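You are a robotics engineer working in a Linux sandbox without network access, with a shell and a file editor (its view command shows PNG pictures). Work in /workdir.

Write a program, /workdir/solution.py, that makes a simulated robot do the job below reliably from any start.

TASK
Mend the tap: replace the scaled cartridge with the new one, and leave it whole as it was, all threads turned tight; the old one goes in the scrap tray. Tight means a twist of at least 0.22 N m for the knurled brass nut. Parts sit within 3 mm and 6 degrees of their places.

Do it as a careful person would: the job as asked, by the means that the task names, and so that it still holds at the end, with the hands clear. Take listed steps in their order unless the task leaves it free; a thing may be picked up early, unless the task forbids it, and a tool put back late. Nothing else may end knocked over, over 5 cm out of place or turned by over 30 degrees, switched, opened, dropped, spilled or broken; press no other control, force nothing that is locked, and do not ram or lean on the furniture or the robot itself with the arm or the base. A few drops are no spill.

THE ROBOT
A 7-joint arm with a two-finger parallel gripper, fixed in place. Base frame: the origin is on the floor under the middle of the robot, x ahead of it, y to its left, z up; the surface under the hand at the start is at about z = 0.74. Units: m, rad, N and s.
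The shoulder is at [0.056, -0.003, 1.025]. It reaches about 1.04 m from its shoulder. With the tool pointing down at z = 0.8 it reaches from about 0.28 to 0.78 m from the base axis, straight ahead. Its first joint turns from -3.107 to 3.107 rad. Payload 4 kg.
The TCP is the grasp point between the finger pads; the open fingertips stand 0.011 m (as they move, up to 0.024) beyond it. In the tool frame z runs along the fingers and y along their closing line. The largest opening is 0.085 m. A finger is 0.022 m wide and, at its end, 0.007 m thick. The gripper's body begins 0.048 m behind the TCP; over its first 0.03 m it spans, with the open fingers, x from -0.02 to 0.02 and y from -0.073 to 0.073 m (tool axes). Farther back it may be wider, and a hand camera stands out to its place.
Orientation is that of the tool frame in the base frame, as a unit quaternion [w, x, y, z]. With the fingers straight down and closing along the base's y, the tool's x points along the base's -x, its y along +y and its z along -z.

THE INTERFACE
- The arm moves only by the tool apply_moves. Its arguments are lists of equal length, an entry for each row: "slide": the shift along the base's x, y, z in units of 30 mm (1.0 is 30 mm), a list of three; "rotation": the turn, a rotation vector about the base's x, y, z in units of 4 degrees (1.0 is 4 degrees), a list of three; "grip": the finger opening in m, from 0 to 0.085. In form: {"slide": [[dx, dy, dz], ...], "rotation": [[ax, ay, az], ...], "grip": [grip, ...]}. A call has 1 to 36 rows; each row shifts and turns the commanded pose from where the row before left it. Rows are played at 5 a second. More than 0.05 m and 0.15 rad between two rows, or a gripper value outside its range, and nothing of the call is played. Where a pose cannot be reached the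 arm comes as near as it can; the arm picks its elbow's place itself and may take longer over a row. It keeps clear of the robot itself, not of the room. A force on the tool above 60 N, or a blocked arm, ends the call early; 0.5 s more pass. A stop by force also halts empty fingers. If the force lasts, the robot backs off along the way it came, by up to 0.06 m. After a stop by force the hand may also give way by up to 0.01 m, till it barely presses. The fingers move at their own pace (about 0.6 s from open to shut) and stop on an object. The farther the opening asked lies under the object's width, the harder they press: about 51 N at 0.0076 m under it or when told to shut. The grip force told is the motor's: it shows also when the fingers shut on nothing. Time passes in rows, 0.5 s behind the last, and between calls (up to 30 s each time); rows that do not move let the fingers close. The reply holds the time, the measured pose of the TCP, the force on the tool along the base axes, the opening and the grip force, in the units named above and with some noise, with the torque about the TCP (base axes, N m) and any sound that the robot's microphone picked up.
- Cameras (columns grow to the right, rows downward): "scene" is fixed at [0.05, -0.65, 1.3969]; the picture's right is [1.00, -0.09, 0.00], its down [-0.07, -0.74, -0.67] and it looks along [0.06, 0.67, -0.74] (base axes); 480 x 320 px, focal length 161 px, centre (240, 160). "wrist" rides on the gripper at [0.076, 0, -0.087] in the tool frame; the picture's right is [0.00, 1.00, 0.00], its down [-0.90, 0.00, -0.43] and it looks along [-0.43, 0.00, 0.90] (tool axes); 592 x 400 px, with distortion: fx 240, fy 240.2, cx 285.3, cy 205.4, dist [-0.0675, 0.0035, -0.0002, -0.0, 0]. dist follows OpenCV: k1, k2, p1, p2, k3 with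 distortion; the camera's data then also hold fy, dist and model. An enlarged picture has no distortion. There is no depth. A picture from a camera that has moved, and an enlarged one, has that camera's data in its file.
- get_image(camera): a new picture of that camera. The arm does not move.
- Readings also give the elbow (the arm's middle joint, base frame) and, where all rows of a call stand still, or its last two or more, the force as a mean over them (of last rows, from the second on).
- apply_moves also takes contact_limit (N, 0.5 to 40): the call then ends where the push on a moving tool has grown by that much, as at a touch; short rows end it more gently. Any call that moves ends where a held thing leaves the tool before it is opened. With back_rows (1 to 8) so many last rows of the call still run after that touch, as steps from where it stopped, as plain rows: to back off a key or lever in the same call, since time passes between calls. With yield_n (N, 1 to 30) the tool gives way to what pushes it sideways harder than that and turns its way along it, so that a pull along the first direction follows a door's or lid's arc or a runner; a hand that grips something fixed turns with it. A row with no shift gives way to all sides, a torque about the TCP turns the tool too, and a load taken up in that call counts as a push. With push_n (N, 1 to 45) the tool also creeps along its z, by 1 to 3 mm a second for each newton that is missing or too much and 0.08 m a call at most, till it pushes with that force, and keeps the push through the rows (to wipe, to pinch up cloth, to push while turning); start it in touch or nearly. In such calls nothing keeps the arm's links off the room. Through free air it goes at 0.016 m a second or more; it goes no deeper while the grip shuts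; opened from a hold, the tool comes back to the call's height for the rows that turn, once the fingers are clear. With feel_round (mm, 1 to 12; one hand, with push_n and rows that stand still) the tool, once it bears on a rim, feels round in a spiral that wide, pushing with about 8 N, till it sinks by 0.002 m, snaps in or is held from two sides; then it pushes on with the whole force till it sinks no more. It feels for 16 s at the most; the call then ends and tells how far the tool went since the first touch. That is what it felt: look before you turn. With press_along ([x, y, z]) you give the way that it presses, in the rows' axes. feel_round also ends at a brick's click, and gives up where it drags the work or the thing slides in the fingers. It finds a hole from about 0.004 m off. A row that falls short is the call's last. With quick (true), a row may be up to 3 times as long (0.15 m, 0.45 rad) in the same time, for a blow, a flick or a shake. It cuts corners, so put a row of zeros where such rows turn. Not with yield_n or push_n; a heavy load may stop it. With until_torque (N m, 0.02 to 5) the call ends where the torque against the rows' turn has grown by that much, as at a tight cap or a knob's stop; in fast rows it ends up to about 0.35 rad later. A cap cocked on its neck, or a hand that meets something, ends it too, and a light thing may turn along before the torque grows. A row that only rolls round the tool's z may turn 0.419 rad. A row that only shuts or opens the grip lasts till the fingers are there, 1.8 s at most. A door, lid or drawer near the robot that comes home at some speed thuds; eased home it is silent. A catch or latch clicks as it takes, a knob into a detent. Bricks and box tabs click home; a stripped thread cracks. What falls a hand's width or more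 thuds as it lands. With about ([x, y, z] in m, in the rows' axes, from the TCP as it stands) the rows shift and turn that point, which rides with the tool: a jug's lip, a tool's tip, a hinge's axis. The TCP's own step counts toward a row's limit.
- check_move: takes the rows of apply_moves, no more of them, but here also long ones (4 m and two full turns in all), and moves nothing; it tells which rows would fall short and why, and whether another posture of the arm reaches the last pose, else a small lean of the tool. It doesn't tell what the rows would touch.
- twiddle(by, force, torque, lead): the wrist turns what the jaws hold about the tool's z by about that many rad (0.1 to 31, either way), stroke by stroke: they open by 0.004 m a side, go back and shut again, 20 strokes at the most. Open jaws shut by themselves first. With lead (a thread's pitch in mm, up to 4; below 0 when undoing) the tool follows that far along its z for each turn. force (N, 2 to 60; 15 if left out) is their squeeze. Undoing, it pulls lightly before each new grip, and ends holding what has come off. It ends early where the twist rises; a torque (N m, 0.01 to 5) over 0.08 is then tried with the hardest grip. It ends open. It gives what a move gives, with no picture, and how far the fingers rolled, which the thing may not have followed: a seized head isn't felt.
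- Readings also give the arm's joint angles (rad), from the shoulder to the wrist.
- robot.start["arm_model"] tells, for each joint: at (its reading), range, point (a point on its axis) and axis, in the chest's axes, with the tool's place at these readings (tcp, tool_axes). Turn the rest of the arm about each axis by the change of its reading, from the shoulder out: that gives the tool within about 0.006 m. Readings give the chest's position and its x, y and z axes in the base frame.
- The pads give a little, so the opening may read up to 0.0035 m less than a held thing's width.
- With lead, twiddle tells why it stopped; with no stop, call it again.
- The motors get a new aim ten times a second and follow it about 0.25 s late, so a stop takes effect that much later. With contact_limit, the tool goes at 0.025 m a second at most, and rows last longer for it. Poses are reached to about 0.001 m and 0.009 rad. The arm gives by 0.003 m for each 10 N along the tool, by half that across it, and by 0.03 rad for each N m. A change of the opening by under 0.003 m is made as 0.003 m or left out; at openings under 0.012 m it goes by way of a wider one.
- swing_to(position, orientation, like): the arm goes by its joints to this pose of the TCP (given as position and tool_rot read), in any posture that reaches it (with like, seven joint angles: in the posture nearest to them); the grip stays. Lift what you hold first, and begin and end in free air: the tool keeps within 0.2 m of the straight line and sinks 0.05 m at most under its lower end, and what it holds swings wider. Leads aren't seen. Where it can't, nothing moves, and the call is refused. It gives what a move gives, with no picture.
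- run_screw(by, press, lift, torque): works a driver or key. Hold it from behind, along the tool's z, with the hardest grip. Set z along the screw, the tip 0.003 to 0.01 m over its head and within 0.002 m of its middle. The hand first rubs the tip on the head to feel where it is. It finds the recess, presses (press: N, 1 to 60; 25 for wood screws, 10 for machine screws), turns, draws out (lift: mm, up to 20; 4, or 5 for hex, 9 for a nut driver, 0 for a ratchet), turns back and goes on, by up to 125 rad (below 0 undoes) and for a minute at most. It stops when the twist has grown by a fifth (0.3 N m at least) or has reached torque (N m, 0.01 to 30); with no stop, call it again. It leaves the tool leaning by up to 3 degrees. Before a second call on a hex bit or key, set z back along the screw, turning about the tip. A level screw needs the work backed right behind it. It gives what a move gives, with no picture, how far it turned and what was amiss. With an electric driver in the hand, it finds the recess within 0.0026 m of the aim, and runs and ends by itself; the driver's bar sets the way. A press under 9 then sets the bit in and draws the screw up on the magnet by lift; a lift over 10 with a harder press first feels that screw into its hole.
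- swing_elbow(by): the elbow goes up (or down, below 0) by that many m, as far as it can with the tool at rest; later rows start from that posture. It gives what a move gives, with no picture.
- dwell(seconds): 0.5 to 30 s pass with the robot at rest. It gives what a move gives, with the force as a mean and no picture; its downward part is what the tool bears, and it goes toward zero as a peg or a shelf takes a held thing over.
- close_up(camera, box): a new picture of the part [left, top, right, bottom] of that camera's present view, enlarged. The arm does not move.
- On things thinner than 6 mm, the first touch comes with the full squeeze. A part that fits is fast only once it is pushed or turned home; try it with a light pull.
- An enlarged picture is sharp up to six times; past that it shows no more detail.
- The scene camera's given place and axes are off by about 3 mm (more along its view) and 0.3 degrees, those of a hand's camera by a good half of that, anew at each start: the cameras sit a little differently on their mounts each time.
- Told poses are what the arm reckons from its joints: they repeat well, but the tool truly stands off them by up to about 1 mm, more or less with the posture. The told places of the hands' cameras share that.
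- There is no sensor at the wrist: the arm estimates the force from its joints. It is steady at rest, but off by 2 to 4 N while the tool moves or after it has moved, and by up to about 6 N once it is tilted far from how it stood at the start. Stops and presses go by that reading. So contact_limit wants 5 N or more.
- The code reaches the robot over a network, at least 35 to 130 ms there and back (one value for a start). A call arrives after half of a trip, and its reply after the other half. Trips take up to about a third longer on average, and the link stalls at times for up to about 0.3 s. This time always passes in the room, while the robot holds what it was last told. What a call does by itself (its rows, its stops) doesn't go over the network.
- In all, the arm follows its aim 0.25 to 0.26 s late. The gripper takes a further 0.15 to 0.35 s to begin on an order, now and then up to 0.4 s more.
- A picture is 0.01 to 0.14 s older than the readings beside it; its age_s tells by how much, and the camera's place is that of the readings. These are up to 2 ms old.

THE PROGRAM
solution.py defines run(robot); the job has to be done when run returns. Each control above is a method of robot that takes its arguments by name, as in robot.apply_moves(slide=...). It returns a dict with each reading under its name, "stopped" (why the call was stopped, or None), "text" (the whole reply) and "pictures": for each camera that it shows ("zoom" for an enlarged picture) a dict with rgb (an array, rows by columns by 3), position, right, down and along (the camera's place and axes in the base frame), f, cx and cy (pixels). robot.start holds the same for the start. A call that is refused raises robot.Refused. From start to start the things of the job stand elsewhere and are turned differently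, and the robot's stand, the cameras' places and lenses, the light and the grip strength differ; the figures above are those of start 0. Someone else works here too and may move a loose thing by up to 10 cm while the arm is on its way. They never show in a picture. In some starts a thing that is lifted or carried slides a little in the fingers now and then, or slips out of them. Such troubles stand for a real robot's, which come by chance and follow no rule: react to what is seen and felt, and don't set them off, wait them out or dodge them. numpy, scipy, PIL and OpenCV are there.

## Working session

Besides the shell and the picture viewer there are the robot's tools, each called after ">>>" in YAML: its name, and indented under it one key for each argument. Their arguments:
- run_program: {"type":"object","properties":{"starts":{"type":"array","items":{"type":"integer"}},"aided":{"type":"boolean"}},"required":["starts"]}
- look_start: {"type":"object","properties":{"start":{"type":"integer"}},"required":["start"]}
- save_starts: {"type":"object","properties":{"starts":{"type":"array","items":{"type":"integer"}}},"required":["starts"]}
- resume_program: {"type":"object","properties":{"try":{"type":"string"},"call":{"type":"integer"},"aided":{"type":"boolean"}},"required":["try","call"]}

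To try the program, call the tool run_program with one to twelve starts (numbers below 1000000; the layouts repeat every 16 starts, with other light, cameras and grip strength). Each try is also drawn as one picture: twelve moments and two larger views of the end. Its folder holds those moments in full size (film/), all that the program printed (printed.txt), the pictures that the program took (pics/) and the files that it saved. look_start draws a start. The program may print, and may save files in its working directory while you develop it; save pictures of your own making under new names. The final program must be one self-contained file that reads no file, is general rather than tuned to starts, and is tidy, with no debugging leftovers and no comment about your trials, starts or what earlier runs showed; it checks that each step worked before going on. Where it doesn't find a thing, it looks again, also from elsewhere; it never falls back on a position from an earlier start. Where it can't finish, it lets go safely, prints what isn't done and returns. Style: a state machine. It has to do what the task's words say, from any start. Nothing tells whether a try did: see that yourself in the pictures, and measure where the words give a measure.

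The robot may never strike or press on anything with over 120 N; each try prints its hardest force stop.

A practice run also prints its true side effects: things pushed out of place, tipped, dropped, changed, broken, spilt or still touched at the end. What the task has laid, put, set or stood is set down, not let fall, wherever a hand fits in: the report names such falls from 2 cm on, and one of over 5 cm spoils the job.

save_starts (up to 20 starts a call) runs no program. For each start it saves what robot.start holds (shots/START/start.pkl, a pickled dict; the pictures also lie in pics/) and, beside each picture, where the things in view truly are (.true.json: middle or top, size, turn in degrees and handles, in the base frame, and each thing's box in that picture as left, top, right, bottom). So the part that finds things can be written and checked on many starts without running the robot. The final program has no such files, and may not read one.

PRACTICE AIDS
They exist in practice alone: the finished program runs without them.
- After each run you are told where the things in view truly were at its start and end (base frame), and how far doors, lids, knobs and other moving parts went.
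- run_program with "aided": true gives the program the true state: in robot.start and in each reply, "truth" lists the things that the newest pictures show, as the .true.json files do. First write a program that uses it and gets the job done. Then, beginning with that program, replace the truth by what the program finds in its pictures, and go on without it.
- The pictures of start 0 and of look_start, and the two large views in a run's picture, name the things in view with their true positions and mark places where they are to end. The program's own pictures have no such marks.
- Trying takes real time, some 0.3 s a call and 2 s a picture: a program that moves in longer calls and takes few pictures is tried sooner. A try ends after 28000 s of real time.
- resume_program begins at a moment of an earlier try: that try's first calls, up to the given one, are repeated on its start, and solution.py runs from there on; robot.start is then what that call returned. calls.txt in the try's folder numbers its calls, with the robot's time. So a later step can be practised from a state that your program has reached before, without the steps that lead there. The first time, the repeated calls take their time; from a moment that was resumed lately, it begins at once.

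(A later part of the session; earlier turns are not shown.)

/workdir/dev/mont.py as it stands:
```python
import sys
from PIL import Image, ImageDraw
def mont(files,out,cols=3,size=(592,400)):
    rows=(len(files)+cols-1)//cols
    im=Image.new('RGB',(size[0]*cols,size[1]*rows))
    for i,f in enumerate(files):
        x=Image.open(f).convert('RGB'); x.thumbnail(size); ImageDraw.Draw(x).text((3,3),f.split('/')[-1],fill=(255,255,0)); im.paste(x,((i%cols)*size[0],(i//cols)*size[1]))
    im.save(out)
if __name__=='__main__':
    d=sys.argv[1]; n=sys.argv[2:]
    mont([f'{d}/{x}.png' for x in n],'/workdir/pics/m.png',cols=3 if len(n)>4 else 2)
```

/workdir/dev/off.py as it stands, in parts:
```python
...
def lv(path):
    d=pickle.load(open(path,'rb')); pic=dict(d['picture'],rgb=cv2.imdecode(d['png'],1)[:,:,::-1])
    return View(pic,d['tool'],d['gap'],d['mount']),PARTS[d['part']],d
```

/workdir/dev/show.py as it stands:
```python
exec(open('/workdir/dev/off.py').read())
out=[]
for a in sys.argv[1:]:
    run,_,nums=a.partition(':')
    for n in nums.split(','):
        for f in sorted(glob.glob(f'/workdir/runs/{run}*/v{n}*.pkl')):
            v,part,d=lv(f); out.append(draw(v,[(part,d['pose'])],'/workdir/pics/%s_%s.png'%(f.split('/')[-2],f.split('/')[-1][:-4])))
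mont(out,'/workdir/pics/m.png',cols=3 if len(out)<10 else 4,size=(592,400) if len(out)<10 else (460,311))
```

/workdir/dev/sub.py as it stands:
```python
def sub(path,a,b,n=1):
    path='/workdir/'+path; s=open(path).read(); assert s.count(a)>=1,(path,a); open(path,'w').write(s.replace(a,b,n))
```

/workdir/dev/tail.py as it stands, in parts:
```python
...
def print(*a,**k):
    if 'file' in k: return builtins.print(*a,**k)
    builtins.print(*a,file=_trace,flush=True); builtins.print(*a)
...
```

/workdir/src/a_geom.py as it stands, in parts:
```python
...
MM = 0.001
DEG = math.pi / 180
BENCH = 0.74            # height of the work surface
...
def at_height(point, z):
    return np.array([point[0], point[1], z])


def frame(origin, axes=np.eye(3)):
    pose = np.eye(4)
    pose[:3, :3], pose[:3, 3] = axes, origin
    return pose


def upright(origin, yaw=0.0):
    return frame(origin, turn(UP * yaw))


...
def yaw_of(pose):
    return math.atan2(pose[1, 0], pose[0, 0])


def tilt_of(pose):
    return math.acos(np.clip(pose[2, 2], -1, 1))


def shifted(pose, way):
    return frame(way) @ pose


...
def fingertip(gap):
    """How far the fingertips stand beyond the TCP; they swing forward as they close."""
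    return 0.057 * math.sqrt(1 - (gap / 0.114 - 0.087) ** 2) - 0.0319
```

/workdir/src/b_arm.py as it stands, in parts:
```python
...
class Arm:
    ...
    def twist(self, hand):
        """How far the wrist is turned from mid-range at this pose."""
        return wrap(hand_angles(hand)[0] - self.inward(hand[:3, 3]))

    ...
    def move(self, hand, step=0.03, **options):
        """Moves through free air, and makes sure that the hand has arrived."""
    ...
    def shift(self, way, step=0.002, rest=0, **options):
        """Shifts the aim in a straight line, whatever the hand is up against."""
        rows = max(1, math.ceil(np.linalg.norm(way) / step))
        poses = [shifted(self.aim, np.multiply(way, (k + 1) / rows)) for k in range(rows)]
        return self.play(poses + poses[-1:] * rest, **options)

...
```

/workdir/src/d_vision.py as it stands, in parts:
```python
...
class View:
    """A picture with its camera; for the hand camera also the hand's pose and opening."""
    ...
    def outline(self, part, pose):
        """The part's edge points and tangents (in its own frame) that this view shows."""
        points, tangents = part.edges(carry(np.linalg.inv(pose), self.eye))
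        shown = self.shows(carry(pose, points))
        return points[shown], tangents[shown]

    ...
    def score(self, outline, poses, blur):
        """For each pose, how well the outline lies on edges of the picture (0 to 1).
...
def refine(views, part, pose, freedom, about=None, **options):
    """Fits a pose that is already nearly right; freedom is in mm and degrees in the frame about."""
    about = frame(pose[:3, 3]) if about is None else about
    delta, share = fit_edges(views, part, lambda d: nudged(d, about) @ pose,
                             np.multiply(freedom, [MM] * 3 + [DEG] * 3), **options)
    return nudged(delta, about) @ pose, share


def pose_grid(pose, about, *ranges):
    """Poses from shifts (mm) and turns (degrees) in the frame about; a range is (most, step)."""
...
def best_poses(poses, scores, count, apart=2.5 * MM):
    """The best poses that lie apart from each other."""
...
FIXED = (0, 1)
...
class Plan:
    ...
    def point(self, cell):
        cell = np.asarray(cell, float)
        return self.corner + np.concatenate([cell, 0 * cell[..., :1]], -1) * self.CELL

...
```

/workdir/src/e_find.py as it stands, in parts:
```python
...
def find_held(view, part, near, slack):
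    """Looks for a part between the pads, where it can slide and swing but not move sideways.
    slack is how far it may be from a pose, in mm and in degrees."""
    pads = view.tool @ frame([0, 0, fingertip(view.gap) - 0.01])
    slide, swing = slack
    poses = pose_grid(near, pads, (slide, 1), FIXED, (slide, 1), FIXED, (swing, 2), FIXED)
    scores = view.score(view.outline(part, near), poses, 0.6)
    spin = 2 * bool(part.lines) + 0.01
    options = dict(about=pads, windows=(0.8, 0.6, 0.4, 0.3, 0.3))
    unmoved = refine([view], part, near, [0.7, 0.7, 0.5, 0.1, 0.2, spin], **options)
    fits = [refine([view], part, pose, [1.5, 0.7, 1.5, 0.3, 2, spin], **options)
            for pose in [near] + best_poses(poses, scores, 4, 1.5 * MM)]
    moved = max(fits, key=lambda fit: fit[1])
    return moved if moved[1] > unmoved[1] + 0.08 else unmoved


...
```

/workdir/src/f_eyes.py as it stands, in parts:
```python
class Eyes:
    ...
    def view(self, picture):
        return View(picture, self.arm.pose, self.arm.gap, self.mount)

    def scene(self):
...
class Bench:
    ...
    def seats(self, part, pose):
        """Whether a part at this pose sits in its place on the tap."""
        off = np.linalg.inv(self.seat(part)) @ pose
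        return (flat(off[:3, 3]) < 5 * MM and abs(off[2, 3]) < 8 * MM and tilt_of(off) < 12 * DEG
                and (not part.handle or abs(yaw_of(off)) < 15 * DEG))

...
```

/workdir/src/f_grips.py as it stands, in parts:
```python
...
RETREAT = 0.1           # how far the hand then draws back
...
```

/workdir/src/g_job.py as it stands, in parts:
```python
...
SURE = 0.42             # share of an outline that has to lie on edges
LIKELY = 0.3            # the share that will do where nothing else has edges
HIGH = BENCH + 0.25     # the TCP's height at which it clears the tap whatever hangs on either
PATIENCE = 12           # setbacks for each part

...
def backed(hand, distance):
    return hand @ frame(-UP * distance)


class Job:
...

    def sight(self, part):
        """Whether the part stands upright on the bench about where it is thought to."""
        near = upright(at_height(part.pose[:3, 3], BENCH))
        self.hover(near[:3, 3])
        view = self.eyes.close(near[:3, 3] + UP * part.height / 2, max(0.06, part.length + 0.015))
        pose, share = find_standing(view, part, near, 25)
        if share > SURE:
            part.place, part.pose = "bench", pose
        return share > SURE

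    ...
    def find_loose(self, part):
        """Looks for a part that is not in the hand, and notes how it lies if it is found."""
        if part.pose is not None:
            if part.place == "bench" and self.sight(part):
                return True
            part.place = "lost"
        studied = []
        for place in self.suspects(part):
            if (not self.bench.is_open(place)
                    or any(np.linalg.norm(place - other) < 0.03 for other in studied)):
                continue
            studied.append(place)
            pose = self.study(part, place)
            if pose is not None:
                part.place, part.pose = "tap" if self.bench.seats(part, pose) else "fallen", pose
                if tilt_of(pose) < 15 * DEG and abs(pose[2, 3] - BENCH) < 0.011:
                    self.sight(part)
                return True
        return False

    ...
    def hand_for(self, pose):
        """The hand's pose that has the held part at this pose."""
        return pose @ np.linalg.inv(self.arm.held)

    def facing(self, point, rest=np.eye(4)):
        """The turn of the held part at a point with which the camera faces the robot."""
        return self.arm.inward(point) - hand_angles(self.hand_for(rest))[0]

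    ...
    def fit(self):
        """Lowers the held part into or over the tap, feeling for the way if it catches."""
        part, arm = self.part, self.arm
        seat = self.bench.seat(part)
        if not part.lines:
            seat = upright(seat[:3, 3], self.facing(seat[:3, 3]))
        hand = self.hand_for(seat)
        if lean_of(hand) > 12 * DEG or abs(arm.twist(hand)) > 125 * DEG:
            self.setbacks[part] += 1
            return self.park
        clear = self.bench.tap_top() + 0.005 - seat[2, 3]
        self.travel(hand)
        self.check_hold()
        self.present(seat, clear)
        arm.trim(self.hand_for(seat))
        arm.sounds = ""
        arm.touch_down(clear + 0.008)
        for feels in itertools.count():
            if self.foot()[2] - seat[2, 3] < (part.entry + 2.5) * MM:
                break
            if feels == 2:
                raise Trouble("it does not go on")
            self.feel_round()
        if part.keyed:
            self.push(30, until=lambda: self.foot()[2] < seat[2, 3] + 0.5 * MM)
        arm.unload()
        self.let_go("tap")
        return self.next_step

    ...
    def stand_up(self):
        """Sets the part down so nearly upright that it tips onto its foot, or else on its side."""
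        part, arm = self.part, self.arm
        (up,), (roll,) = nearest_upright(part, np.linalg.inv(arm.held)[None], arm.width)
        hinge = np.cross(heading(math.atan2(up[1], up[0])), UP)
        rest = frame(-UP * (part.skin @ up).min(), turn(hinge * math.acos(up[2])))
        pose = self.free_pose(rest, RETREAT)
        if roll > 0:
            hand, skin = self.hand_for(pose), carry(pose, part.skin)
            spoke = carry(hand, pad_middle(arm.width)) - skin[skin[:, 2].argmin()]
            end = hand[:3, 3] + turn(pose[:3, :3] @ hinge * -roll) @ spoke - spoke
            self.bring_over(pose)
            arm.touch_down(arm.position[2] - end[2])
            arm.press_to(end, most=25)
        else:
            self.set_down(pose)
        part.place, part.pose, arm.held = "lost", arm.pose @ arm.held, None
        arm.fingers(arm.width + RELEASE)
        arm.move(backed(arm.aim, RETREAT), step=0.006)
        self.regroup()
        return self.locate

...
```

```bash
cd /workdir && cat > dev/t19.py <<'EOF'
exec(open('/workdir/dev/off.py').read())
from multiprocessing import Pool
def rel(run):
    R=[]
    for f in sorted(glob.glob(run+'/v*.pkl')):
        v,p,d=lv(f); R.append(np.linalg.inv(v.told)@v.tool)
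    R=np.array(R); return frame(np.median(R[:,:3,3],0),Rotation.from_matrix(R[:,:3,:3]).mean().as_matrix())
def one(a):
    f,r=a
    v,part,d=lv(f); held=np.linalg.inv(v.tool)@d['near']; old=v.tool
    v.tool=v.told@r; near=v.tool@held
    pose,sh=find_held(v,part,near,d['extra'])
    return f[5:-4],d['extra'],d['share'],sh,np.round(v.tool[:3,:3].T@(pose[:3,3]-near[:3,3])*1e3,1),np.round((v.tool-old)[:3,3]*1e3,1)
jobs=[]
for run in sorted(glob.glob('runs/041_*')):
    r=rel(run); jobs+=[(f,r) for f in sorted(glob.glob(run+'/v*_held_*.pkl'))]
with Pool(4) as p: R=p.map(one,jobs)
for x in R:
    if 'new' in x[0] or min(x[2],x[3])<0.6: print(x[0],x[1],'%.2f -> %.2f'%x[2:4],*x[4:])
EOF
python3 dev/t19.py; python3 dev/show.py 041_start96:15,16 041_start98:20 041_start100:11,12,15
```

```text
041_start100/v10_held_new (4, 6) 0.78 -> 0.82 [-1.3 -0.5 -1.2] [ 0.7  0.8 -0.3]
041_start100/v11_held_new (4, 6) 0.25 -> 0.72 [-1.1  0.1 -0.2] [-1.1  1.  -0.3]
041_start100/v12_held_new (12, 30) 0.46 -> 0.72 [-1.1  0.1 -0.2] [-1.1  1.  -0.3]
041_start100/v14_held_new (4, 6) 0.56 -> 0.85 [-0.7 -0.8 -0.3] [0.1 0.3 0.1]
041_start100/v15_held_new (4, 6) 0.74 -> 0.75 [ 0.1  0.2 -0.1] [0.  0.1 0.1]
041_start100/v26_held_lever (4, 6) 0.52 -> 0.56 [ 2.1 -0.3 -2.7] [-0.   0.2 -0.1]
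041_start100/v27_held_lever (4, 6) 0.65 -> 0.49 [0.3 0.1 0. ] [ 0.1  0.1 -0.1]
041_start101/v08_held_nut (4, 6) 0.40 -> 0.42 [ 1.9 -1.2 -0.9] [-0.1  0.1  0. ]
041_start101/v09_held_nut (12, 30) 0.30 -> 0.30 [ 6.3 -0.1 -6.1] [-0.1  0.1  0. ]
041_start101/v11_held_new (4, 6) 0.88 -> 0.83 [-0.9 -1.1 -0.1] [ 0.4 -0.3  0.2]
041_start101/v12_held_new (4, 6) 0.72 -> 0.71 [-0.3 -0.5 -0. ] [0.  0.2 0.2]
041_start101/v33_held_dome (4, 6) 0.80 -> 0.49 [ 0.4 -0.6 -4. ] [ 0.1 -0.3  0.4]
041_start101/v36_held_lever (4, 6) 0.49 -> 0.47 [-0.1 -0.5 -0.3] [ 0.  -0.1 -0.1]
041_start101/v37_held_lever (4, 6) 0.50 -> 0.53 [-1.1 -0.3  0.3] [-0.   0.4  0.1]
041_start102/v10_held_new (4, 6) 0.88 -> 0.88 [ 0.5 -0.1 -0.4] [-0.7 -0.3  0.3]
041_start102/v11_held_new (4, 6) 0.76 -> 0.80 [0.9 0.2 0.3] [0.4 0.  0. ]
041_start103/v10_held_new (4, 6) 0.68 -> 0.77 [-0.   0.2  0.5] [-0.1 -0.4 -0. ]
041_start103/v11_held_new (4, 6) 0.71 -> 0.69 [-0.   0.1 -0.1] [-0.2 -0.4  0.2]
041_start96/v14_held_new (4, 6) 0.84 -> 0.93 [-1.1  0.3 -0.3] [-1.4 -0.3 -0.5]
041_start96/v15_held_new (4, 6) 0.36 -> 0.31 [0.2 0.8 0. ] [ 0.1  0.  -0.1]
041_start96/v16_held_new (12, 30) 0.52 -> 0.47 [-3.8  0.7 11.6] [ 0.1  0.  -0.1]
041_start97/v16_held_new (4, 6) 0.82 -> 0.77 [-0.8  0.1 -0.1] [-0.8 -0.8 -0.1]
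041_start97/v17_held_new (4, 6) 0.61 -> 0.79 [-0.6  0.9 -0.2] [-0.1 -0.2  0. ]
041_start98/v19_held_new (4, 6) 0.88 -> 0.85 [ 0.1 -0.2 -0.9] [ 0.7  0.7 -0.3]
041_start98/v20_held_new (4, 6) 0.34 -> 0.60 [-0.  -0.6  0. ] [ 0.2  0.2 -0.2]
041_start98/v21_held_new (12, 30) 0.34 -> 0.60 [-0.  -0.6  0. ] [ 0.2  0.2 -0.2]
041_start99/v10_held_new (4, 6) 0.84 -> 0.84 [-1.   0.2 -0.2] [0.3 0.5 0.1]
041_start99/v11_held_new (4, 6) 0.72 -> 0.74 [-0.3  0.3 -0.1] [-0.2  0.1  0.2]
041_start99/v22_held_lever (4, 6) 0.72 -> 0.59 [-0.1 -0.3  0.2] [0.1 0.1 0.1]
```

View /workdir/pics/m.png

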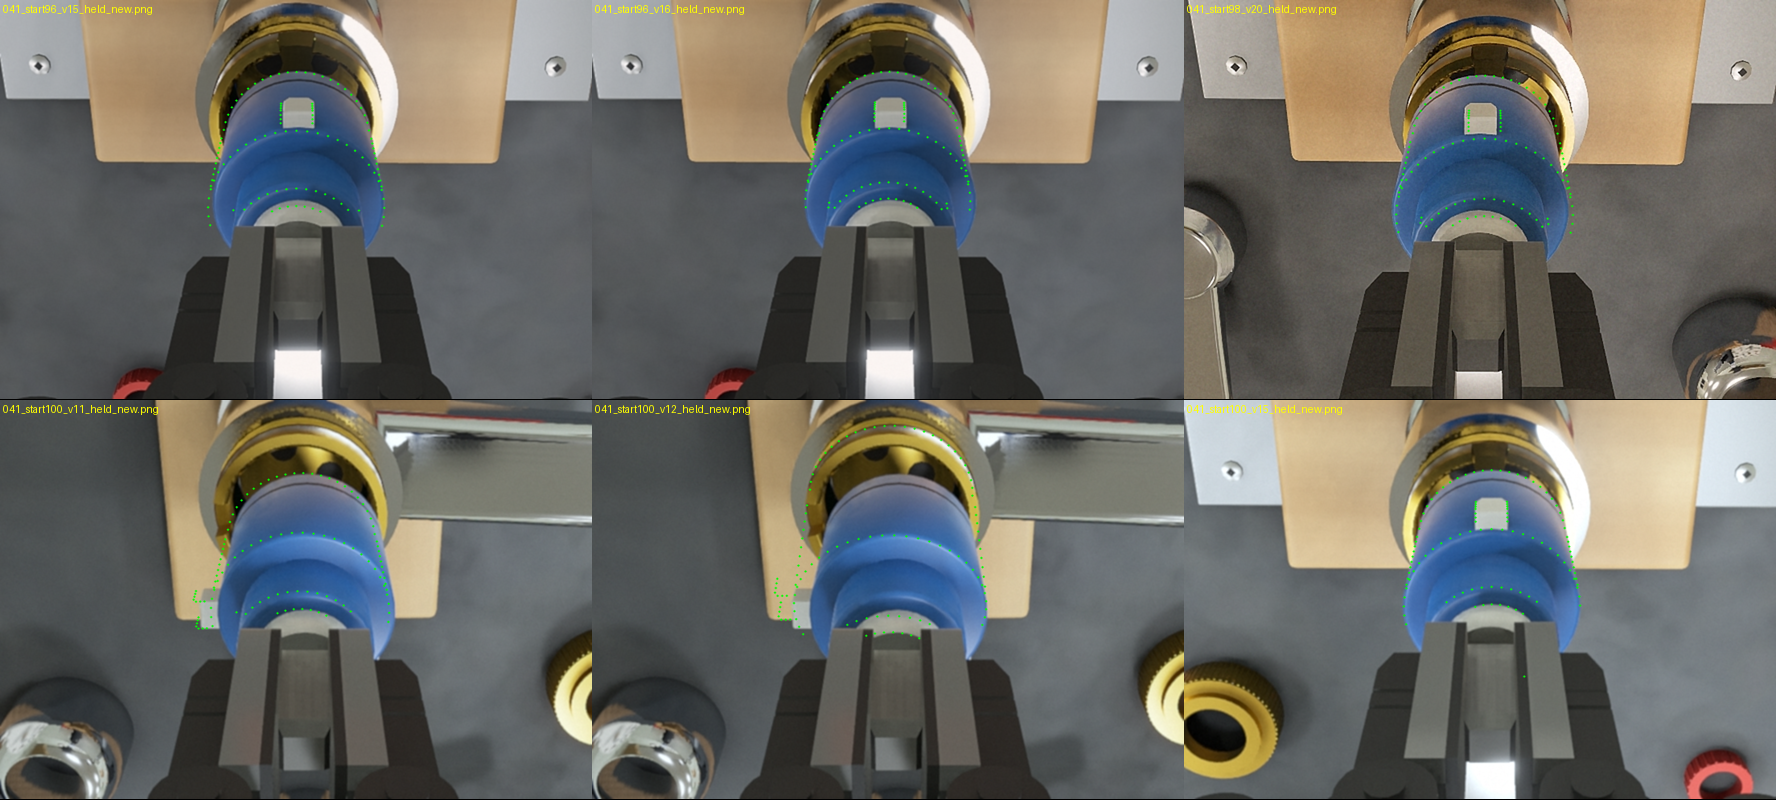

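```bash
cd /workdir && cp -r src src_v3 && cat > dev/t20.py <<'EOF'
# in-hand fit under perturbed priors: old search against new
exec(open('/workdir/dev/off.py').read())
from multiprocessing import Pool
def rel(run):
    R=[]
    for f in sorted(glob.glob(run+'/v*.pkl')):
        v,p,d=lv(f); R.append(np.linalg.inv(v.told)@v.tool)
    R=np.array(R); return frame(np.median(R[:,:3,3],0),Rotation.from_matrix(R[:,:3,:3]).mean().as_matrix())
def held2(view, part, near, slack):
    pads = view.tool @ frame([0, 0, fingertip(view.gap) - 0.01])
    slide, swing = slack
    poses = pose_grid(near, pads, (slide, 1), (1.5, 0.75), (slide, 1), FIXED, (swing, 2), FIXED)
    scores = view.score(view.outline(part, near), poses, 0.6)
    spin = 2 * bool(part.lines) + 0.01
    options = dict(about=pads, windows=(0.8, 0.6, 0.4, 0.3, 0.3))
    unmoved = refine([view], part, near, [0.7, 0.7, 0.5, 0.1, 0.2, spin], **options)
    fits = [refine([view], part, pose, [1.5, 0.7, 1.5, 0.3, 2, spin], **options)
            for pose in [near] + best_poses(poses, scores, 4, 1.5 * MM)]
    moved = max(fits, key=lambda fit: fit[1])
    return moved if moved[1] > unmoved[1] + 0.08 else unmoved
def one(a):
    f,r=a
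    v,part,d=lv(f); ref=np.linalg.inv(v.tool)@d['pose']
    v.tool=v.told@r; ref=v.tool@ref; out=[]
    rng=np.random.default_rng(len(f)+int(f.split('/v')[1][:2]))
    for k in range(3):
        near=shifted(ref,v.tool[:3,:3]@(rng.normal(size=3)*[0.7,0.7,0.7]*MM))
        row=[]
        for fn in (find_held,held2):
            pose,sh=fn(v,part,near,(4,6)); row+=[sh,*(v.tool[:3,:3].T@(pose[:3,3]-ref[:3,3])*1e3)]
        out.append(row)
    return f[5:-4],d['share'],np.array(out)
if __name__=='__main__':
    jobs=[]
    for run in sorted(glob.glob('runs/041_*')):
        r=rel(run); jobs+=[(f,r) for f in sorted(glob.glob(run+'/v*_held_*.pkl')) if lv(f)[2]['share']>0.55 or 'lever' in f]
    with Pool(4) as p: R=p.map(one,jobs)
    for n in ('lever','dome','limit','nut','old','new'):
        a=np.vstack([x[2] for x in R if n in x[0]] or [np.zeros((1,8))])
        print(n,len(a))
        for name,b in (('old',a[:,:4]),('new',a[:,4:])):
            print('  ',name,'share',np.round(np.percentile(b[:,0],[0,5,50]),2),'xy err',np.round(np.percentile(np.hypot(b[:,1],b[:,2]),[50,95,100]),1),'z err',np.round(np.percentile(np.abs(b[:,3]),[50,95,100]),1))
EOF
time python3 dev/t20.py; python3 dev/show.py 041_start101:08,09,33,36,37 041_start100:26
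```

```text
lever 48
   old share [0.42 0.49 0.68] xy err [0.5 2.5 3. ] z err [0.6 2.6 4. ]
   new share [0.57 0.6  0.7 ] xy err [0.6 1.7 3.2] z err [0.9 2.  2.7]
dome 48
   old share [0.35 0.42 0.83] xy err [0.3 2.7 3.9] z err [0.2 3.4 4.1]
   new share [0.62 0.73 0.87] xy err [0.2 0.5 0.7] z err [0.1 1.  2. ]
limit 96
   old share [0.29 0.68 0.78] xy err [0.3 0.8 2.9] z err [0.3 0.8 2.6]
   new share [0.67 0.71 0.79] xy err [0.3 0.8 2.7] z err [0.3 0.8 2.4]
nut 96
   old share [0.26 0.34 0.71] xy err [0.3 2.1 5.2] z err [0.1 2.2 6.1]
   new share [0.6  0.65 0.72] xy err [0.3 1.  2.2] z err [0.1 0.4 0.6]
old 1
   old share [0. 0. 0.] xy err [0. 0. 0.] z err [0. 0. 0.]
   new share [0. 0. 0.] xy err [0. 0. 0.] z err [0. 0. 0.]
new 45
   old share [0.21 0.4  0.76] xy err [0.5 1.6 4.5] z err [0.3 3.1 5.1]
   new share [0.7  0.72 0.8 ] xy err [0.5 1.4 1.6] z err [0.3 1.9 2.8]
real	0m42.484s
user	1m16.696s
sys	0m4.201s
```

View /workdir/pics/m.png

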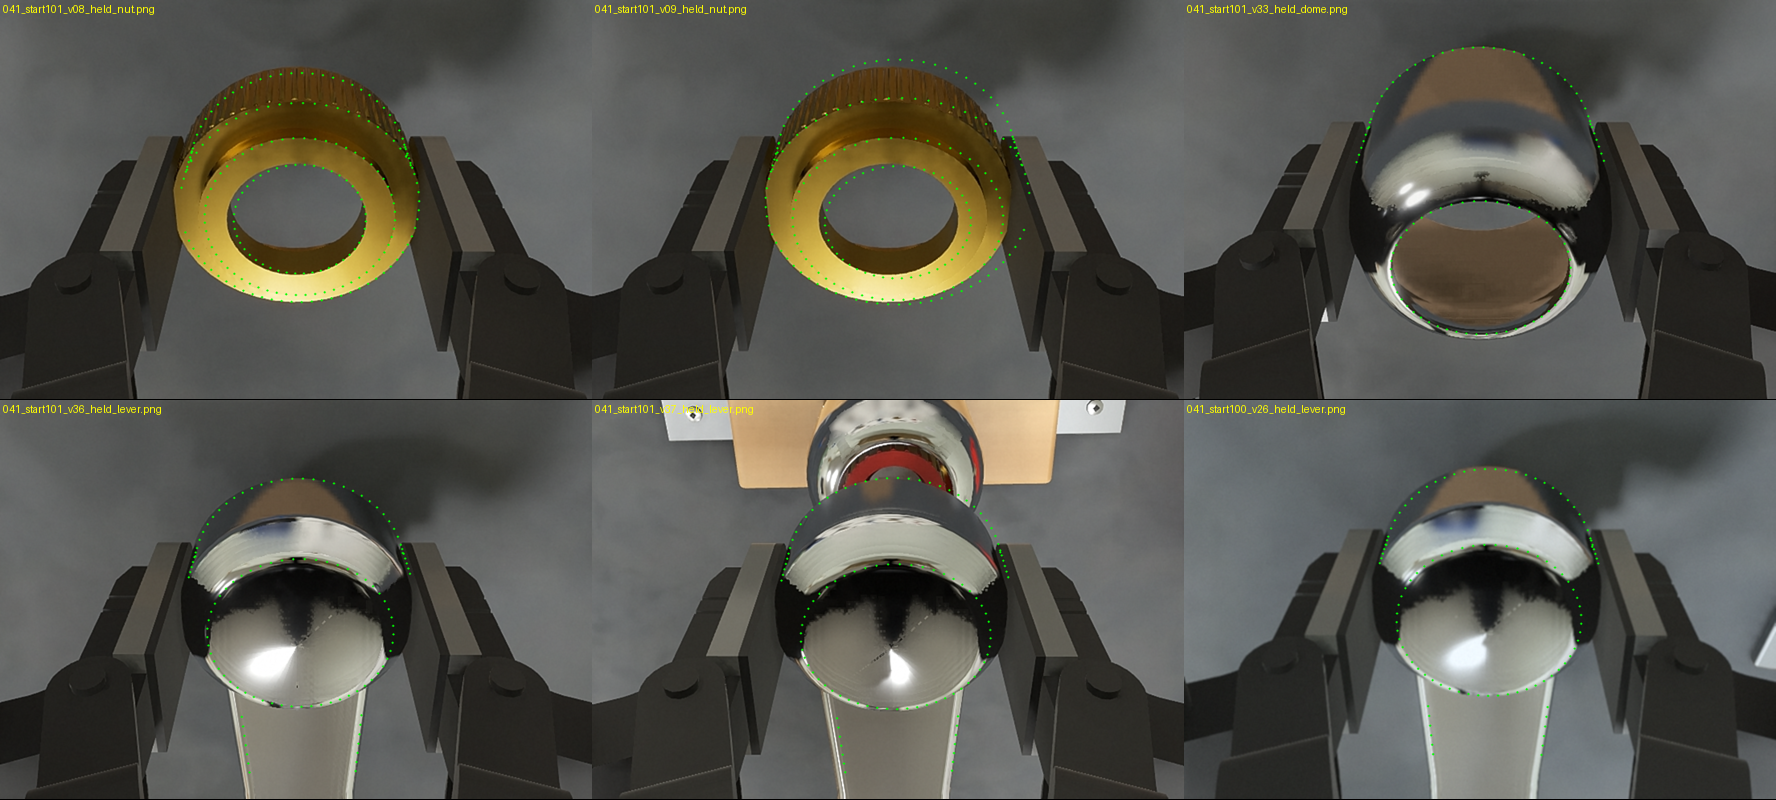

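```bash
cd /workdir && cat > dev/p1.py <<'EOF'
import sys; sys.path.insert(0,'/workdir/dev')
from sub import sub
sub('src/e_find.py','''    """Looks for a part between the pads, where it can slide and swing but not move sideways.
''','''    """Looks for a part between the pads, where it can slide and swing but hardly move sideways.
''')
sub('src/e_find.py','(slide, 1), FIXED, (slide, 1), FIXED, (swing, 2), FIXED)','(slide, 1), (1.5, 0.75), (slide, 1), FIXED, (swing, 2), FIXED)')
sub('src/f_eyes.py','''        return View(picture, self.arm.pose, self.arm.gap, self.mount)
''','''        """The hand's pose is taken from the camera's, as the arm creeps after its last reading."""
        view = View(picture, gap=self.arm.gap, mount=self.mount)
        view.tool = view.told @ np.linalg.inv(self.first.told) @ self.first.tool
        return view
''')
sub('src/g_job.py','''LIKELY = 0.3            # the share that will do where nothing else has edges
''','''LIKELY = 0.3            # the share that will do where nothing else has edges
CERTAIN = 0.53          # and the share that it takes with the tap's edges right behind
''')
sub('src/g_job.py','''            if share > SURE:
                arm.held = np''','''            if share > CERTAIN:
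                arm.held = np''')
sub('src/g_job.py','''    def sight(self, part):
        """Whether the part stands upright on the bench about where it is thought to."""
        near = upright(at_height(part.pose[:3, 3], BENCH))
''','''    def sight(self, part, point):
        """Whether the part stands upright on the bench near a point."""
        near = upright(at_height(point, BENCH), 0.0 if part.pose is None else yaw_of(part.pose))
''')
sub('src/g_job.py','''self.sight(part):
                return True''','''self.sight(part, part.pose[:3, 3]):
                return True''')
sub('src/g_job.py','''            if pose is not None:
                part.place, part.pose = "tap" if self.bench.seats(part, pose) else "fallen", pose
                if tilt_of(pose) < 15 * DEG and abs(pose[2, 3] - BENCH) < 0.011:
                    self.sight(part)
                return True
''','''            if pose is None:
                continue
            stands = tilt_of(pose) < 15 * DEG and abs(pose[2, 3] - BENCH) < 0.011
            if not (stands and self.sight(part, pose[:3, 3])):
                part.place, part.pose = "tap" if self.bench.seats(part, pose) else "fallen", pose
            return True
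''')
sub('src/g_job.py','''        if not part.lines:
            seat = upright(seat[:3, 3], self.facing(seat[:3, 3]))
''','''        if part is self.nut or not part.lines and abs(arm.twist(self.hand_for(seat))) > 35 * DEG:
            seat = upright(seat[:3, 3], self.facing(seat[:3, 3]))
''')
sub('src/g_job.py','''        arm.move(backed(arm.aim, RETREAT), step=0.006)
''','''        arm.shift(-arm.aim[:3, 2] * RETREAT, step=0.006)
''')
EOF
python3 dev/p1.py && dev/build.sh dev/tail.py && awk 'length>100{print FILENAME": "FNR}' src/*.py
```

```text
1968 solution.py
```

>>> run_program:
  starts: [104,105,106,107,108,109,110,111]

```text
start 104: the program ran to its end; ended at 810 s after 374 calls; force stops 0; side effects: none; picture: runs/042_start104/film.png
truly, at the start (base frame, m): new cartridge middle [0.591, -0.34, 0.779], turned -17.0 degrees; chrome dome middle [0.453, -0.523, 0.848], turned -135.0 degrees; tap lever middle [0.429, -0.5, 0.886], turned -135.0 degrees; scrap tray top [0.264, -0.653, 0.744], turned -135.0 degrees
truly, at the end (base frame, m): new cartridge middle [0.454, -0.525, 0.847], turned -135.0 degrees; red limit ring middle [0.452, -0.524, 0.863], turned -132.0 degrees; knurled brass nut middle [0.453, -0.523, 0.841], turned 12.0 degrees; chrome dome middle [0.453, -0.523, 0.848], turned -136.0 degrees; tap lever middle [0.429, -0.499, 0.886], turned -136.0 degrees; scaled cartridge middle [0.262, -0.654, 0.783], turned -162.0 degrees; scrap tray top [0.264, -0.653, 0.744], turned -135.0 degrees; scrap tray middle [0.264, -0.653, 0.755], turned -135.0 degrees
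    v03_fallen_new near [ 588. -344.  765.] (590.4 -341.9 740.1) y0.0 t0.2 0.65 
nut, lift_off: the part has slipped out of the fingers
    v09_fallen_nut near [ 453. -524.  871.] (452.1 -523.8 836.9) y134.9 t0.2 0.75 
END 810s 374 calls; steps left 0

start 105: the program ran to its end; ended at 859 s after 394 calls; force stops 0; side effects: none; picture: runs/042_start105/film.png
truly, at the start (base frame, m): new cartridge middle [0.48, -0.657, 0.779], turned 173.0 degrees; chrome dome middle [0.453, -0.523, 0.848], turned -135.0 degrees; tap lever middle [0.429, -0.5, 0.886], turned -135.0 degrees; scrap tray top [0.264, -0.653, 0.744], turned -135.0 degrees
truly, at the end (base frame, m): new cartridge middle [0.454, -0.525, 0.847], turned -135.0 degrees; red limit ring middle [0.452, -0.524, 0.863], turned -133.0 degrees; knurled brass nut middle [0.453, -0.523, 0.841], turned 31.0 degrees; chrome dome middle [0.453, -0.523, 0.848], turned -135.0 degrees; tap lever middle [0.429, -0.5, 0.886], turned -134.0 degrees; scaled cartridge middle [0.264, -0.655, 0.783], turned -163.0 degrees; scrap tray top [0.264, -0.653, 0.744], turned -135.0 degrees; scrap tray middle [0.264, -0.653, 0.755], turned -135.0 degrees
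    v03_fallen_new near [ 476. -649.  765.] (479.4 -656.0 739.8) y-0.0 t0.3 0.71 
    grasp True w 35.0 gap 34.8 twist 21 lean 20 roll 0 pinch [-1. -1. 19.]
    set down #170 (379.9 -371.5 740.0) y175.7 t0.0 r 0.49 twist -75 lean 20 roll 0
    release 
    v14_fallen_new near [ 378. -370.  765.] (377.4 -370.7 741.3) y0.0 t0.4 0.59 
feel nut [0.0012, 0.0001, -0.0095]
END 859s 394 calls; steps left 0

start 106: the program ran to its end; ended at 791 s after 358 calls; force stops 0; side effects: none; picture: runs/042_start106/film.png
truly, at the start (base frame, m): new cartridge middle [0.445, -0.29, 0.779], turned 60.0 degrees; chrome dome middle [0.523, -0.452, 0.848], turned -135.0 degrees; tap lever middle [0.5, -0.429, 0.886], turned -135.0 degrees; scrap tray top [0.335, -0.582, 0.744], turned -135.0 degrees
truly, at the end (base frame, m): new cartridge middle [0.525, -0.454, 0.847], turned -136.0 degrees; red limit ring middle [0.523, -0.453, 0.863], turned -135.0 degrees; knurled brass nut middle [0.523, -0.452, 0.842], turned 42.0 degrees; chrome dome middle [0.523, -0.452, 0.848], turned -135.0 degrees; tap lever middle [0.5, -0.429, 0.886], turned -136.0 degrees; scaled cartridge middle [0.333, -0.583, 0.783], turned -155.0 degrees; scrap tray top [0.335, -0.582, 0.744], turned -135.0 degrees; scrap tray middle [0.335, -0.582, 0.755], turned -135.0 degrees
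    v03_fallen_new near [ 450. -296.  765.] (445.7 -291.9 740.4) y0.0 t0.1 0.66 
feel lever [-0.0003, 0.0004, 0.0003]
END 791s 358 calls; steps left 0

start 107: the program ran to its end; ended at 777 s after 352 calls; force stops 0; side effects: none; picture: runs/042_start107/film.png
truly, at the start (base frame, m): new cartridge middle [0.349, -0.294, 0.779], turned -104.0 degrees; chrome dome middle [0.488, -0.346, 0.848], turned -135.0 degrees; tap lever middle [0.464, -0.323, 0.886], turned -135.0 degrees; scrap tray top [0.299, -0.476, 0.744], turned -135.0 degrees
truly, at the end (base frame, m): new cartridge middle [0.489, -0.348, 0.847], turned -135.0 degrees; red limit ring middle [0.488, -0.346, 0.863], turned -136.0 degrees; knurled brass nut middle [0.488, -0.346, 0.841], turned -2.0 degrees; chrome dome middle [0.488, -0.346, 0.848], turned -135.0 degrees; tap lever middle [0.464, -0.324, 0.886], turned -134.0 degrees; scaled cartridge middle [0.298, -0.477, 0.783], turned -154.0 degrees; scrap tray top [0.299, -0.476, 0.744], turned -135.0 degrees; scrap tray middle [0.299, -0.476, 0.755], turned -135.0 degrees
truly, parts that move: plumbing tool box lid turns from 0 (shut) to 105 (open) degrees: -0 at the start, -0 to -0 on the way, -0 at the end
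    v03_fallen_new near [ 350. -294.  765.] (348.0 -292.3 740.3) y0.0 t0.3 0.64 
END 777s 352 calls; steps left 0

start 108: the program ran to its end; ended at 796 s after 339 calls; force stops 0; side effects: none; picture: runs/042_start108/film.png
truly, at the start (base frame, m): new cartridge middle [0.605, -0.29, 0.779], turned 87.0 degrees; chrome dome middle [0.453, -0.382, 0.848], turned -135.0 degrees; tap lever middle [0.429, -0.358, 0.886], turned -135.0 degrees; scrap tray top [0.264, -0.511, 0.744], turned -135.0 degrees
truly, at the end (base frame, m): new cartridge middle [0.454, -0.383, 0.847], turned -135.0 degrees; red limit ring middle [0.453, -0.382, 0.863], turned -135.0 degrees; knurled brass nut middle [0.453, -0.382, 0.841], turned 22.0 degrees; chrome dome middle [0.453, -0.382, 0.848], turned -135.0 degrees; tap lever middle [0.429, -0.359, 0.886], turned -134.0 degrees; scaled cartridge middle [0.265, -0.514, 0.783], turned -158.0 degrees; scrap tray top [0.264, -0.511, 0.744], turned -135.0 degrees; scrap tray middle [0.264, -0.511, 0.755], turned -135.0 degrees
    v03_fallen_new near [ 605. -291.  765.] (606.4 -289.4 740.0) y-0.0 t0.2 0.70 
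END 796s 339 calls; steps left 0

start 109: the program ran to its end; ended at 801 s after 361 calls; force stops 0; side effects: none; picture: runs/042_start109/film.png
truly, at the start (base frame, m): new cartridge middle [0.362, -0.306, 0.779], turned 92.0 degrees; chrome dome middle [0.417, -0.488, 0.848], turned -135.0 degrees; tap lever middle [0.394, -0.464, 0.886], turned -135.0 degrees; scrap tray top [0.229, -0.617, 0.744], turned -135.0 degrees; scrap tray middle [0.229, -0.617, 0.755], turned -135.0 degrees
truly, at the end (base frame, m): new cartridge middle [0.418, -0.489, 0.847], turned -135.0 degrees; red limit ring middle [0.417, -0.487, 0.863], turned -134.0 degrees; knurled brass nut middle [0.417, -0.488, 0.841], turned -141.0 degrees; chrome dome middle [0.417, -0.488, 0.848], turned -135.0 degrees; tap lever middle [0.394, -0.465, 0.886], turned -135.0 degrees; scaled cartridge middle [0.229, -0.62, 0.783], turned -165.0 degrees; scrap tray top [0.229, -0.617, 0.744], turned -135.0 degrees; scrap tray middle [0.229, -0.617, 0.755], turned -135.0 degrees
truly, parts that move: plumbing tool box lid turns from 0 (shut) to 105 (open) degrees: -0 at the start, -0 to -0 on the way, -0 at the end
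    v03_fallen_new near [ 364. -312.  765.] (363.5 -306.4 740.9) y0.0 t0.4 0.46 
feel nut [0.0014, -0.0017, -0.0098]
feel dome [0.0012, -0.0007, -0.0177]
END 800s 361 calls; steps left 0

start 110: the program ran to its end; ended at 782 s after 354 calls; force stops 0; side effects: none; picture: runs/042_start110/film.png
truly, at the start (base frame, m): new cartridge middle [0.477, -0.339, 0.779], turned -118.0 degrees; chrome dome middle [0.417, -0.488, 0.848], turned -135.0 degrees; tap lever middle [0.394, -0.464, 0.886], turned -135.0 degrees; scrap tray top [0.228, -0.617, 0.744], turned -135.0 degrees
truly, at the end (base frame, m): new cartridge middle [0.419, -0.489, 0.847], turned -135.0 degrees; red limit ring middle [0.417, -0.488, 0.863], turned -134.0 degrees; knurled brass nut middle [0.417, -0.488, 0.841], turned -139.0 degrees; chrome dome middle [0.417, -0.488, 0.848], turned -136.0 degrees; tap lever middle [0.394, -0.464, 0.886], turned -135.0 degrees; scaled cartridge middle [0.227, -0.619, 0.783], turned -165.0 degrees; scrap tray top [0.228, -0.617, 0.744], turned -135.0 degrees; scrap tray middle [0.228, -0.617, 0.755], turned -135.0 degrees; leaflet middle [0.578, -0.636, 0.873], turned -130.0 degrees
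truly, parts that move: plumbing tool box lid turns from 0 (shut) to 105 (open) degrees: -0 at the start, -0 to -0 on the way, -0 at the end
    v03_fallen_new near [ 472. -343.  765.] (474.4 -338.8 740.2) y-0.0 t0.6 0.63 
feel nut [0.0019, 0.0007, -0.0103]
feel lever [0.0002, 0.0008, -0.0111]
END 782s 354 calls; steps left 0

start 111: the program ran to its end; ended at 787 s after 352 calls; force stops 0; side effects: none; picture: runs/042_start111/film.png
truly, at the start (base frame, m): new cartridge middle [0.512, -0.462, 0.779], turned -171.0 degrees; chrome dome middle [0.382, -0.523, 0.848], turned -135.0 degrees; tap lever middle [0.358, -0.5, 0.886], turned -135.0 degrees; scrap tray top [0.193, -0.653, 0.744], turned -135.0 degrees
truly, at the end (base frame, m): new cartridge middle [0.383, -0.525, 0.847], turned -135.0 degrees; red limit ring middle [0.382, -0.523, 0.863], turned -134.0 degrees; knurled brass nut middle [0.382, -0.523, 0.841], turned 21.0 degrees; chrome dome middle [0.382, -0.523, 0.848], turned -135.0 degrees; tap lever middle [0.358, -0.5, 0.886], turned -134.0 degrees; scaled cartridge middle [0.193, -0.655, 0.783], turned -168.0 degrees; scrap tray top [0.193, -0.653, 0.744], turned -135.0 degrees; scrap tray middle [0.193, -0.653, 0.755], turned -135.0 degrees
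    v03_fallen_new near [ 509. -463.  765.] (511.6 -460.4 740.1) y0.0 t0.2 0.61 
feel nut [0.0013, 0.0001, -0.0096]
END 787s 352 calls; steps left 0
```

```bash
cd /workdir && grep -c "^feel" runs/041*/trace.txt runs/042*/trace.txt | tr '\n' ' '; echo; for r in runs/041_* runs/042_*; do echo "== $r"; awk '/^pick nut/{p=1} /^screw_on/{p=0} p' $r/trace.txt | grep "held\|^feel" ; grep -A3 "^unscrew" $r/trace.txt | grep "  tap"; done
```

```text
runs/041_start100/trace.txt:0 runs/041_start101/trace.txt:0 runs/041_start102/trace.txt:0 runs/041_start103/trace.txt:1 runs/041_start96/trace.txt:0 runs/041_start97/trace.txt:0 runs/041_start98/trace.txt:0 runs/041_start99/trace.txt:0 runs/042_start104/trace.txt:0 runs/042_start105/trace.txt:1 runs/042_start106/trace.txt:1 runs/042_start107/trace.txt:0 runs/042_start108/trace.txt:0 runs/042_start109/trace.txt:2 runs/042_start110/trace.txt:2 runs/042_start111/trace.txt:1 
== runs/041_start100
    v17_held_nut (373.9 -283.2 760.3) y-0.0 t0.3 d 0.2 -1.0 0.2 0.74 
    v18_held_nut (382.9 -452.6 899.6) y-12.5 t0.3 d -0.1 0.2 -0.0 0.70 
    tap (382.3 -451.8 740.0) y134.6 t0.0
== runs/041_start101
    v14_held_nut (383.9 -282.9 760.6) y-0.0 t0.1 d 0.2 -1.0 -0.1 0.77 
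     #221 stopped in row 11: the held thing left the tool; the commanded pose is now the measured one Fz -1.6
    v27_held_nut (163.5 -465.6 760.5) y-0.0 t0.1 d -0.1 -1.4 0.1 0.73 
    v28_held_nut (454.9 -452.3 898.2) y28.6 t0.7 d 0.5 0.0 2.0 0.71 
    tap (454.4 -452.1 740.0) y135.0 t0.0
== runs/041_start102
    v13_held_nut (267.8 -341.9 760.2) y0.0 t0.1 d 0.5 0.0 -0.1 0.71 
    v14_held_nut (450.7 -381.6 899.3) y14.3 t0.0 d 0.1 0.0 0.1 0.74 
    tap (452.4 -381.5 740.0) y134.8 t0.0
== runs/041_start103
    v13_held_nut (248.0 -409.5 759.6) y-0.0 t0.2 d -0.3 -0.2 -0.2 0.75 
    v14_held_nut (417.8 -417.9 899.7) y16.0 t0.3 d 0.4 -0.1 0.0 0.73 
    tap (417.6 -417.6 740.0) y135.1 t0.0
== runs/041_start96
    v18_held_nut (211.5 -413.1 760.8) y-0.0 t0.2 d 0.5 0.4 0.0 0.74 
    v19_held_nut (451.6 -450.9 900.7) y20.8 t0.3 d -0.1 0.1 -0.1 0.69 
    tap (452.5 -452.9 740.0) y135.0 t0.0
== runs/041_start97
    v19_held_nut (599.8 -208.3 759.6) y-0.0 t0.3 d -0.7 0.5 -0.1 0.76 
    v20_held_nut (558.0 -486.9 899.4) y-22.9 t0.5 d 0.5 -0.0 0.3 0.72 
    tap (558.2 -488.1 740.0) y134.8 t0.0
== runs/041_start98
    v23_held_nut (571.2 -305.9 760.4) y-0.0 t0.2 d 0.1 -0.5 -0.2 0.73 
    v24_held_nut (455.1 -523.2 900.2) y-22.1 t0.4 d 0.0 -0.2 0.1 0.73 
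    tap (453.6 -522.9 740.0) y135.1 t0.0
    tap (453.6 -522.9 740.0) y135.1 t0.0
== runs/041_start99
    v13_held_nut (356.0 -266.2 760.4) y-0.0 t0.0 d 0.0 -0.4 -0.1 0.81 
    v14_held_nut (380.5 -451.0 900.3) y-12.2 t0.1 d 0.1 -0.0 0.0 0.70 
    tap (381.0 -451.2 740.0) y134.8 t0.0
== runs/042_start104
    v16_held_nut (508.7 -243.3 760.5) y139.9 t0.2 d 0.9 -0.5 -0.2 0.75 
    v17_held_nut (451.5 -523.3 900.2) y115.4 t0.1 d 0.0 0.0 -0.1 0.70 
    tap (452.8 -524.1 740.0) y134.9 t0.0
    tap (452.8 -524.1 740.0) y134.9 t0.0
== runs/042_start105
    v19_held_nut (570.2 -307.9 760.5) y155.0 t0.1 d 0.5 -0.2 -0.3 0.70 
    v20_held_nut (453.1 -524.6 900.5) y133.1 t0.0 d 0.1 -0.0 -0.1 0.65 
     #266 stopped in row 3: it sank and bears again, or is held from two sides; the commanded pose is now the measured one Fz 2.1
feel nut [0.0012, 0.0001, -0.0095]
    tap (452.1 -523.8 740.0) y135.0 t0.0
== runs/042_start106
    v13_held_nut (260.4 -448.7 760.2) y-57.0 t0.3 d -0.2 -0.3 0.1 0.69 
    v14_held_nut (523.4 -452.0 899.6) y-35.5 t0.1 d -0.0 -0.0 0.1 0.72 
    tap (523.2 -452.8 740.0) y134.9 t0.0
== runs/042_start107
    v13_held_nut (449.5 -495.2 759.8) y102.5 t0.2 d 0.5 0.5 0.3 0.74 
    v14_held_nut (488.7 -344.9 900.0) y115.7 t0.3 d 0.0 0.0 -0.1 0.72 
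    tap (488.2 -345.2 740.0) y135.0 t0.0
== runs/042_start108
    v13_held_nut (430.2 -181.6 760.5) y130.2 t0.1 d -0.9 -0.2 0.1 0.73 
    v14_held_nut (454.4 -382.3 900.3) y112.4 t0.1 d 0.0 0.0 0.1 0.76 
    tap (453.0 -381.0 740.0) y135.0 t0.0
== runs/042_start109
    v13_held_nut (154.4 -475.7 759.8) y-69.6 t0.1 d 0.9 0.2 0.0 0.70 
    v14_held_nut (416.0 -486.9 899.6) y-44.7 t0.1 d 0.1 0.1 -0.1 0.77 
     #227 stopped in row 3: it sank and bears again, or is held from two sides; the commanded pose is now the measured one Fz 1.2
feel nut [0.0014, -0.0017, -0.0098]
    tap (416.0 -487.4 740.0) y135.2 t0.0
== runs/042_start110
    v13_held_nut (232.8 -448.0 759.8) y-60.0 t0.2 d -0.4 -1.1 0.1 0.74 
    v14_held_nut (416.9 -489.1 899.7) y-44.8 t0.1 d 0.0 -0.0 0.0 0.73 
     #231 stopped in row 3: it sank and bears again, or is held from two sides; the commanded pose is now the measured one Fz -0.6
feel nut [0.0019, 0.0007, -0.0103]
    tap (417.1 -488.5 740.0) y134.9 t0.0
== runs/042_start111
    v13_held_nut (212.0 -403.3 760.6) y110.9 t0.2 d 0.4 -0.1 -0.2 0.72 
    v14_held_nut (379.7 -522.6 901.7) y121.3 t0.2 d 0.1 -0.0 -0.1 0.73 
     #227 stopped in row 3: it sank and bears again, or is held from two sides; the commanded pose is now the measured one Fz -0.8
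feel nut [0.0013, 0.0001, -0.0096]
    tap (381.4 -523.3 740.0) y135.1 t0.0
```

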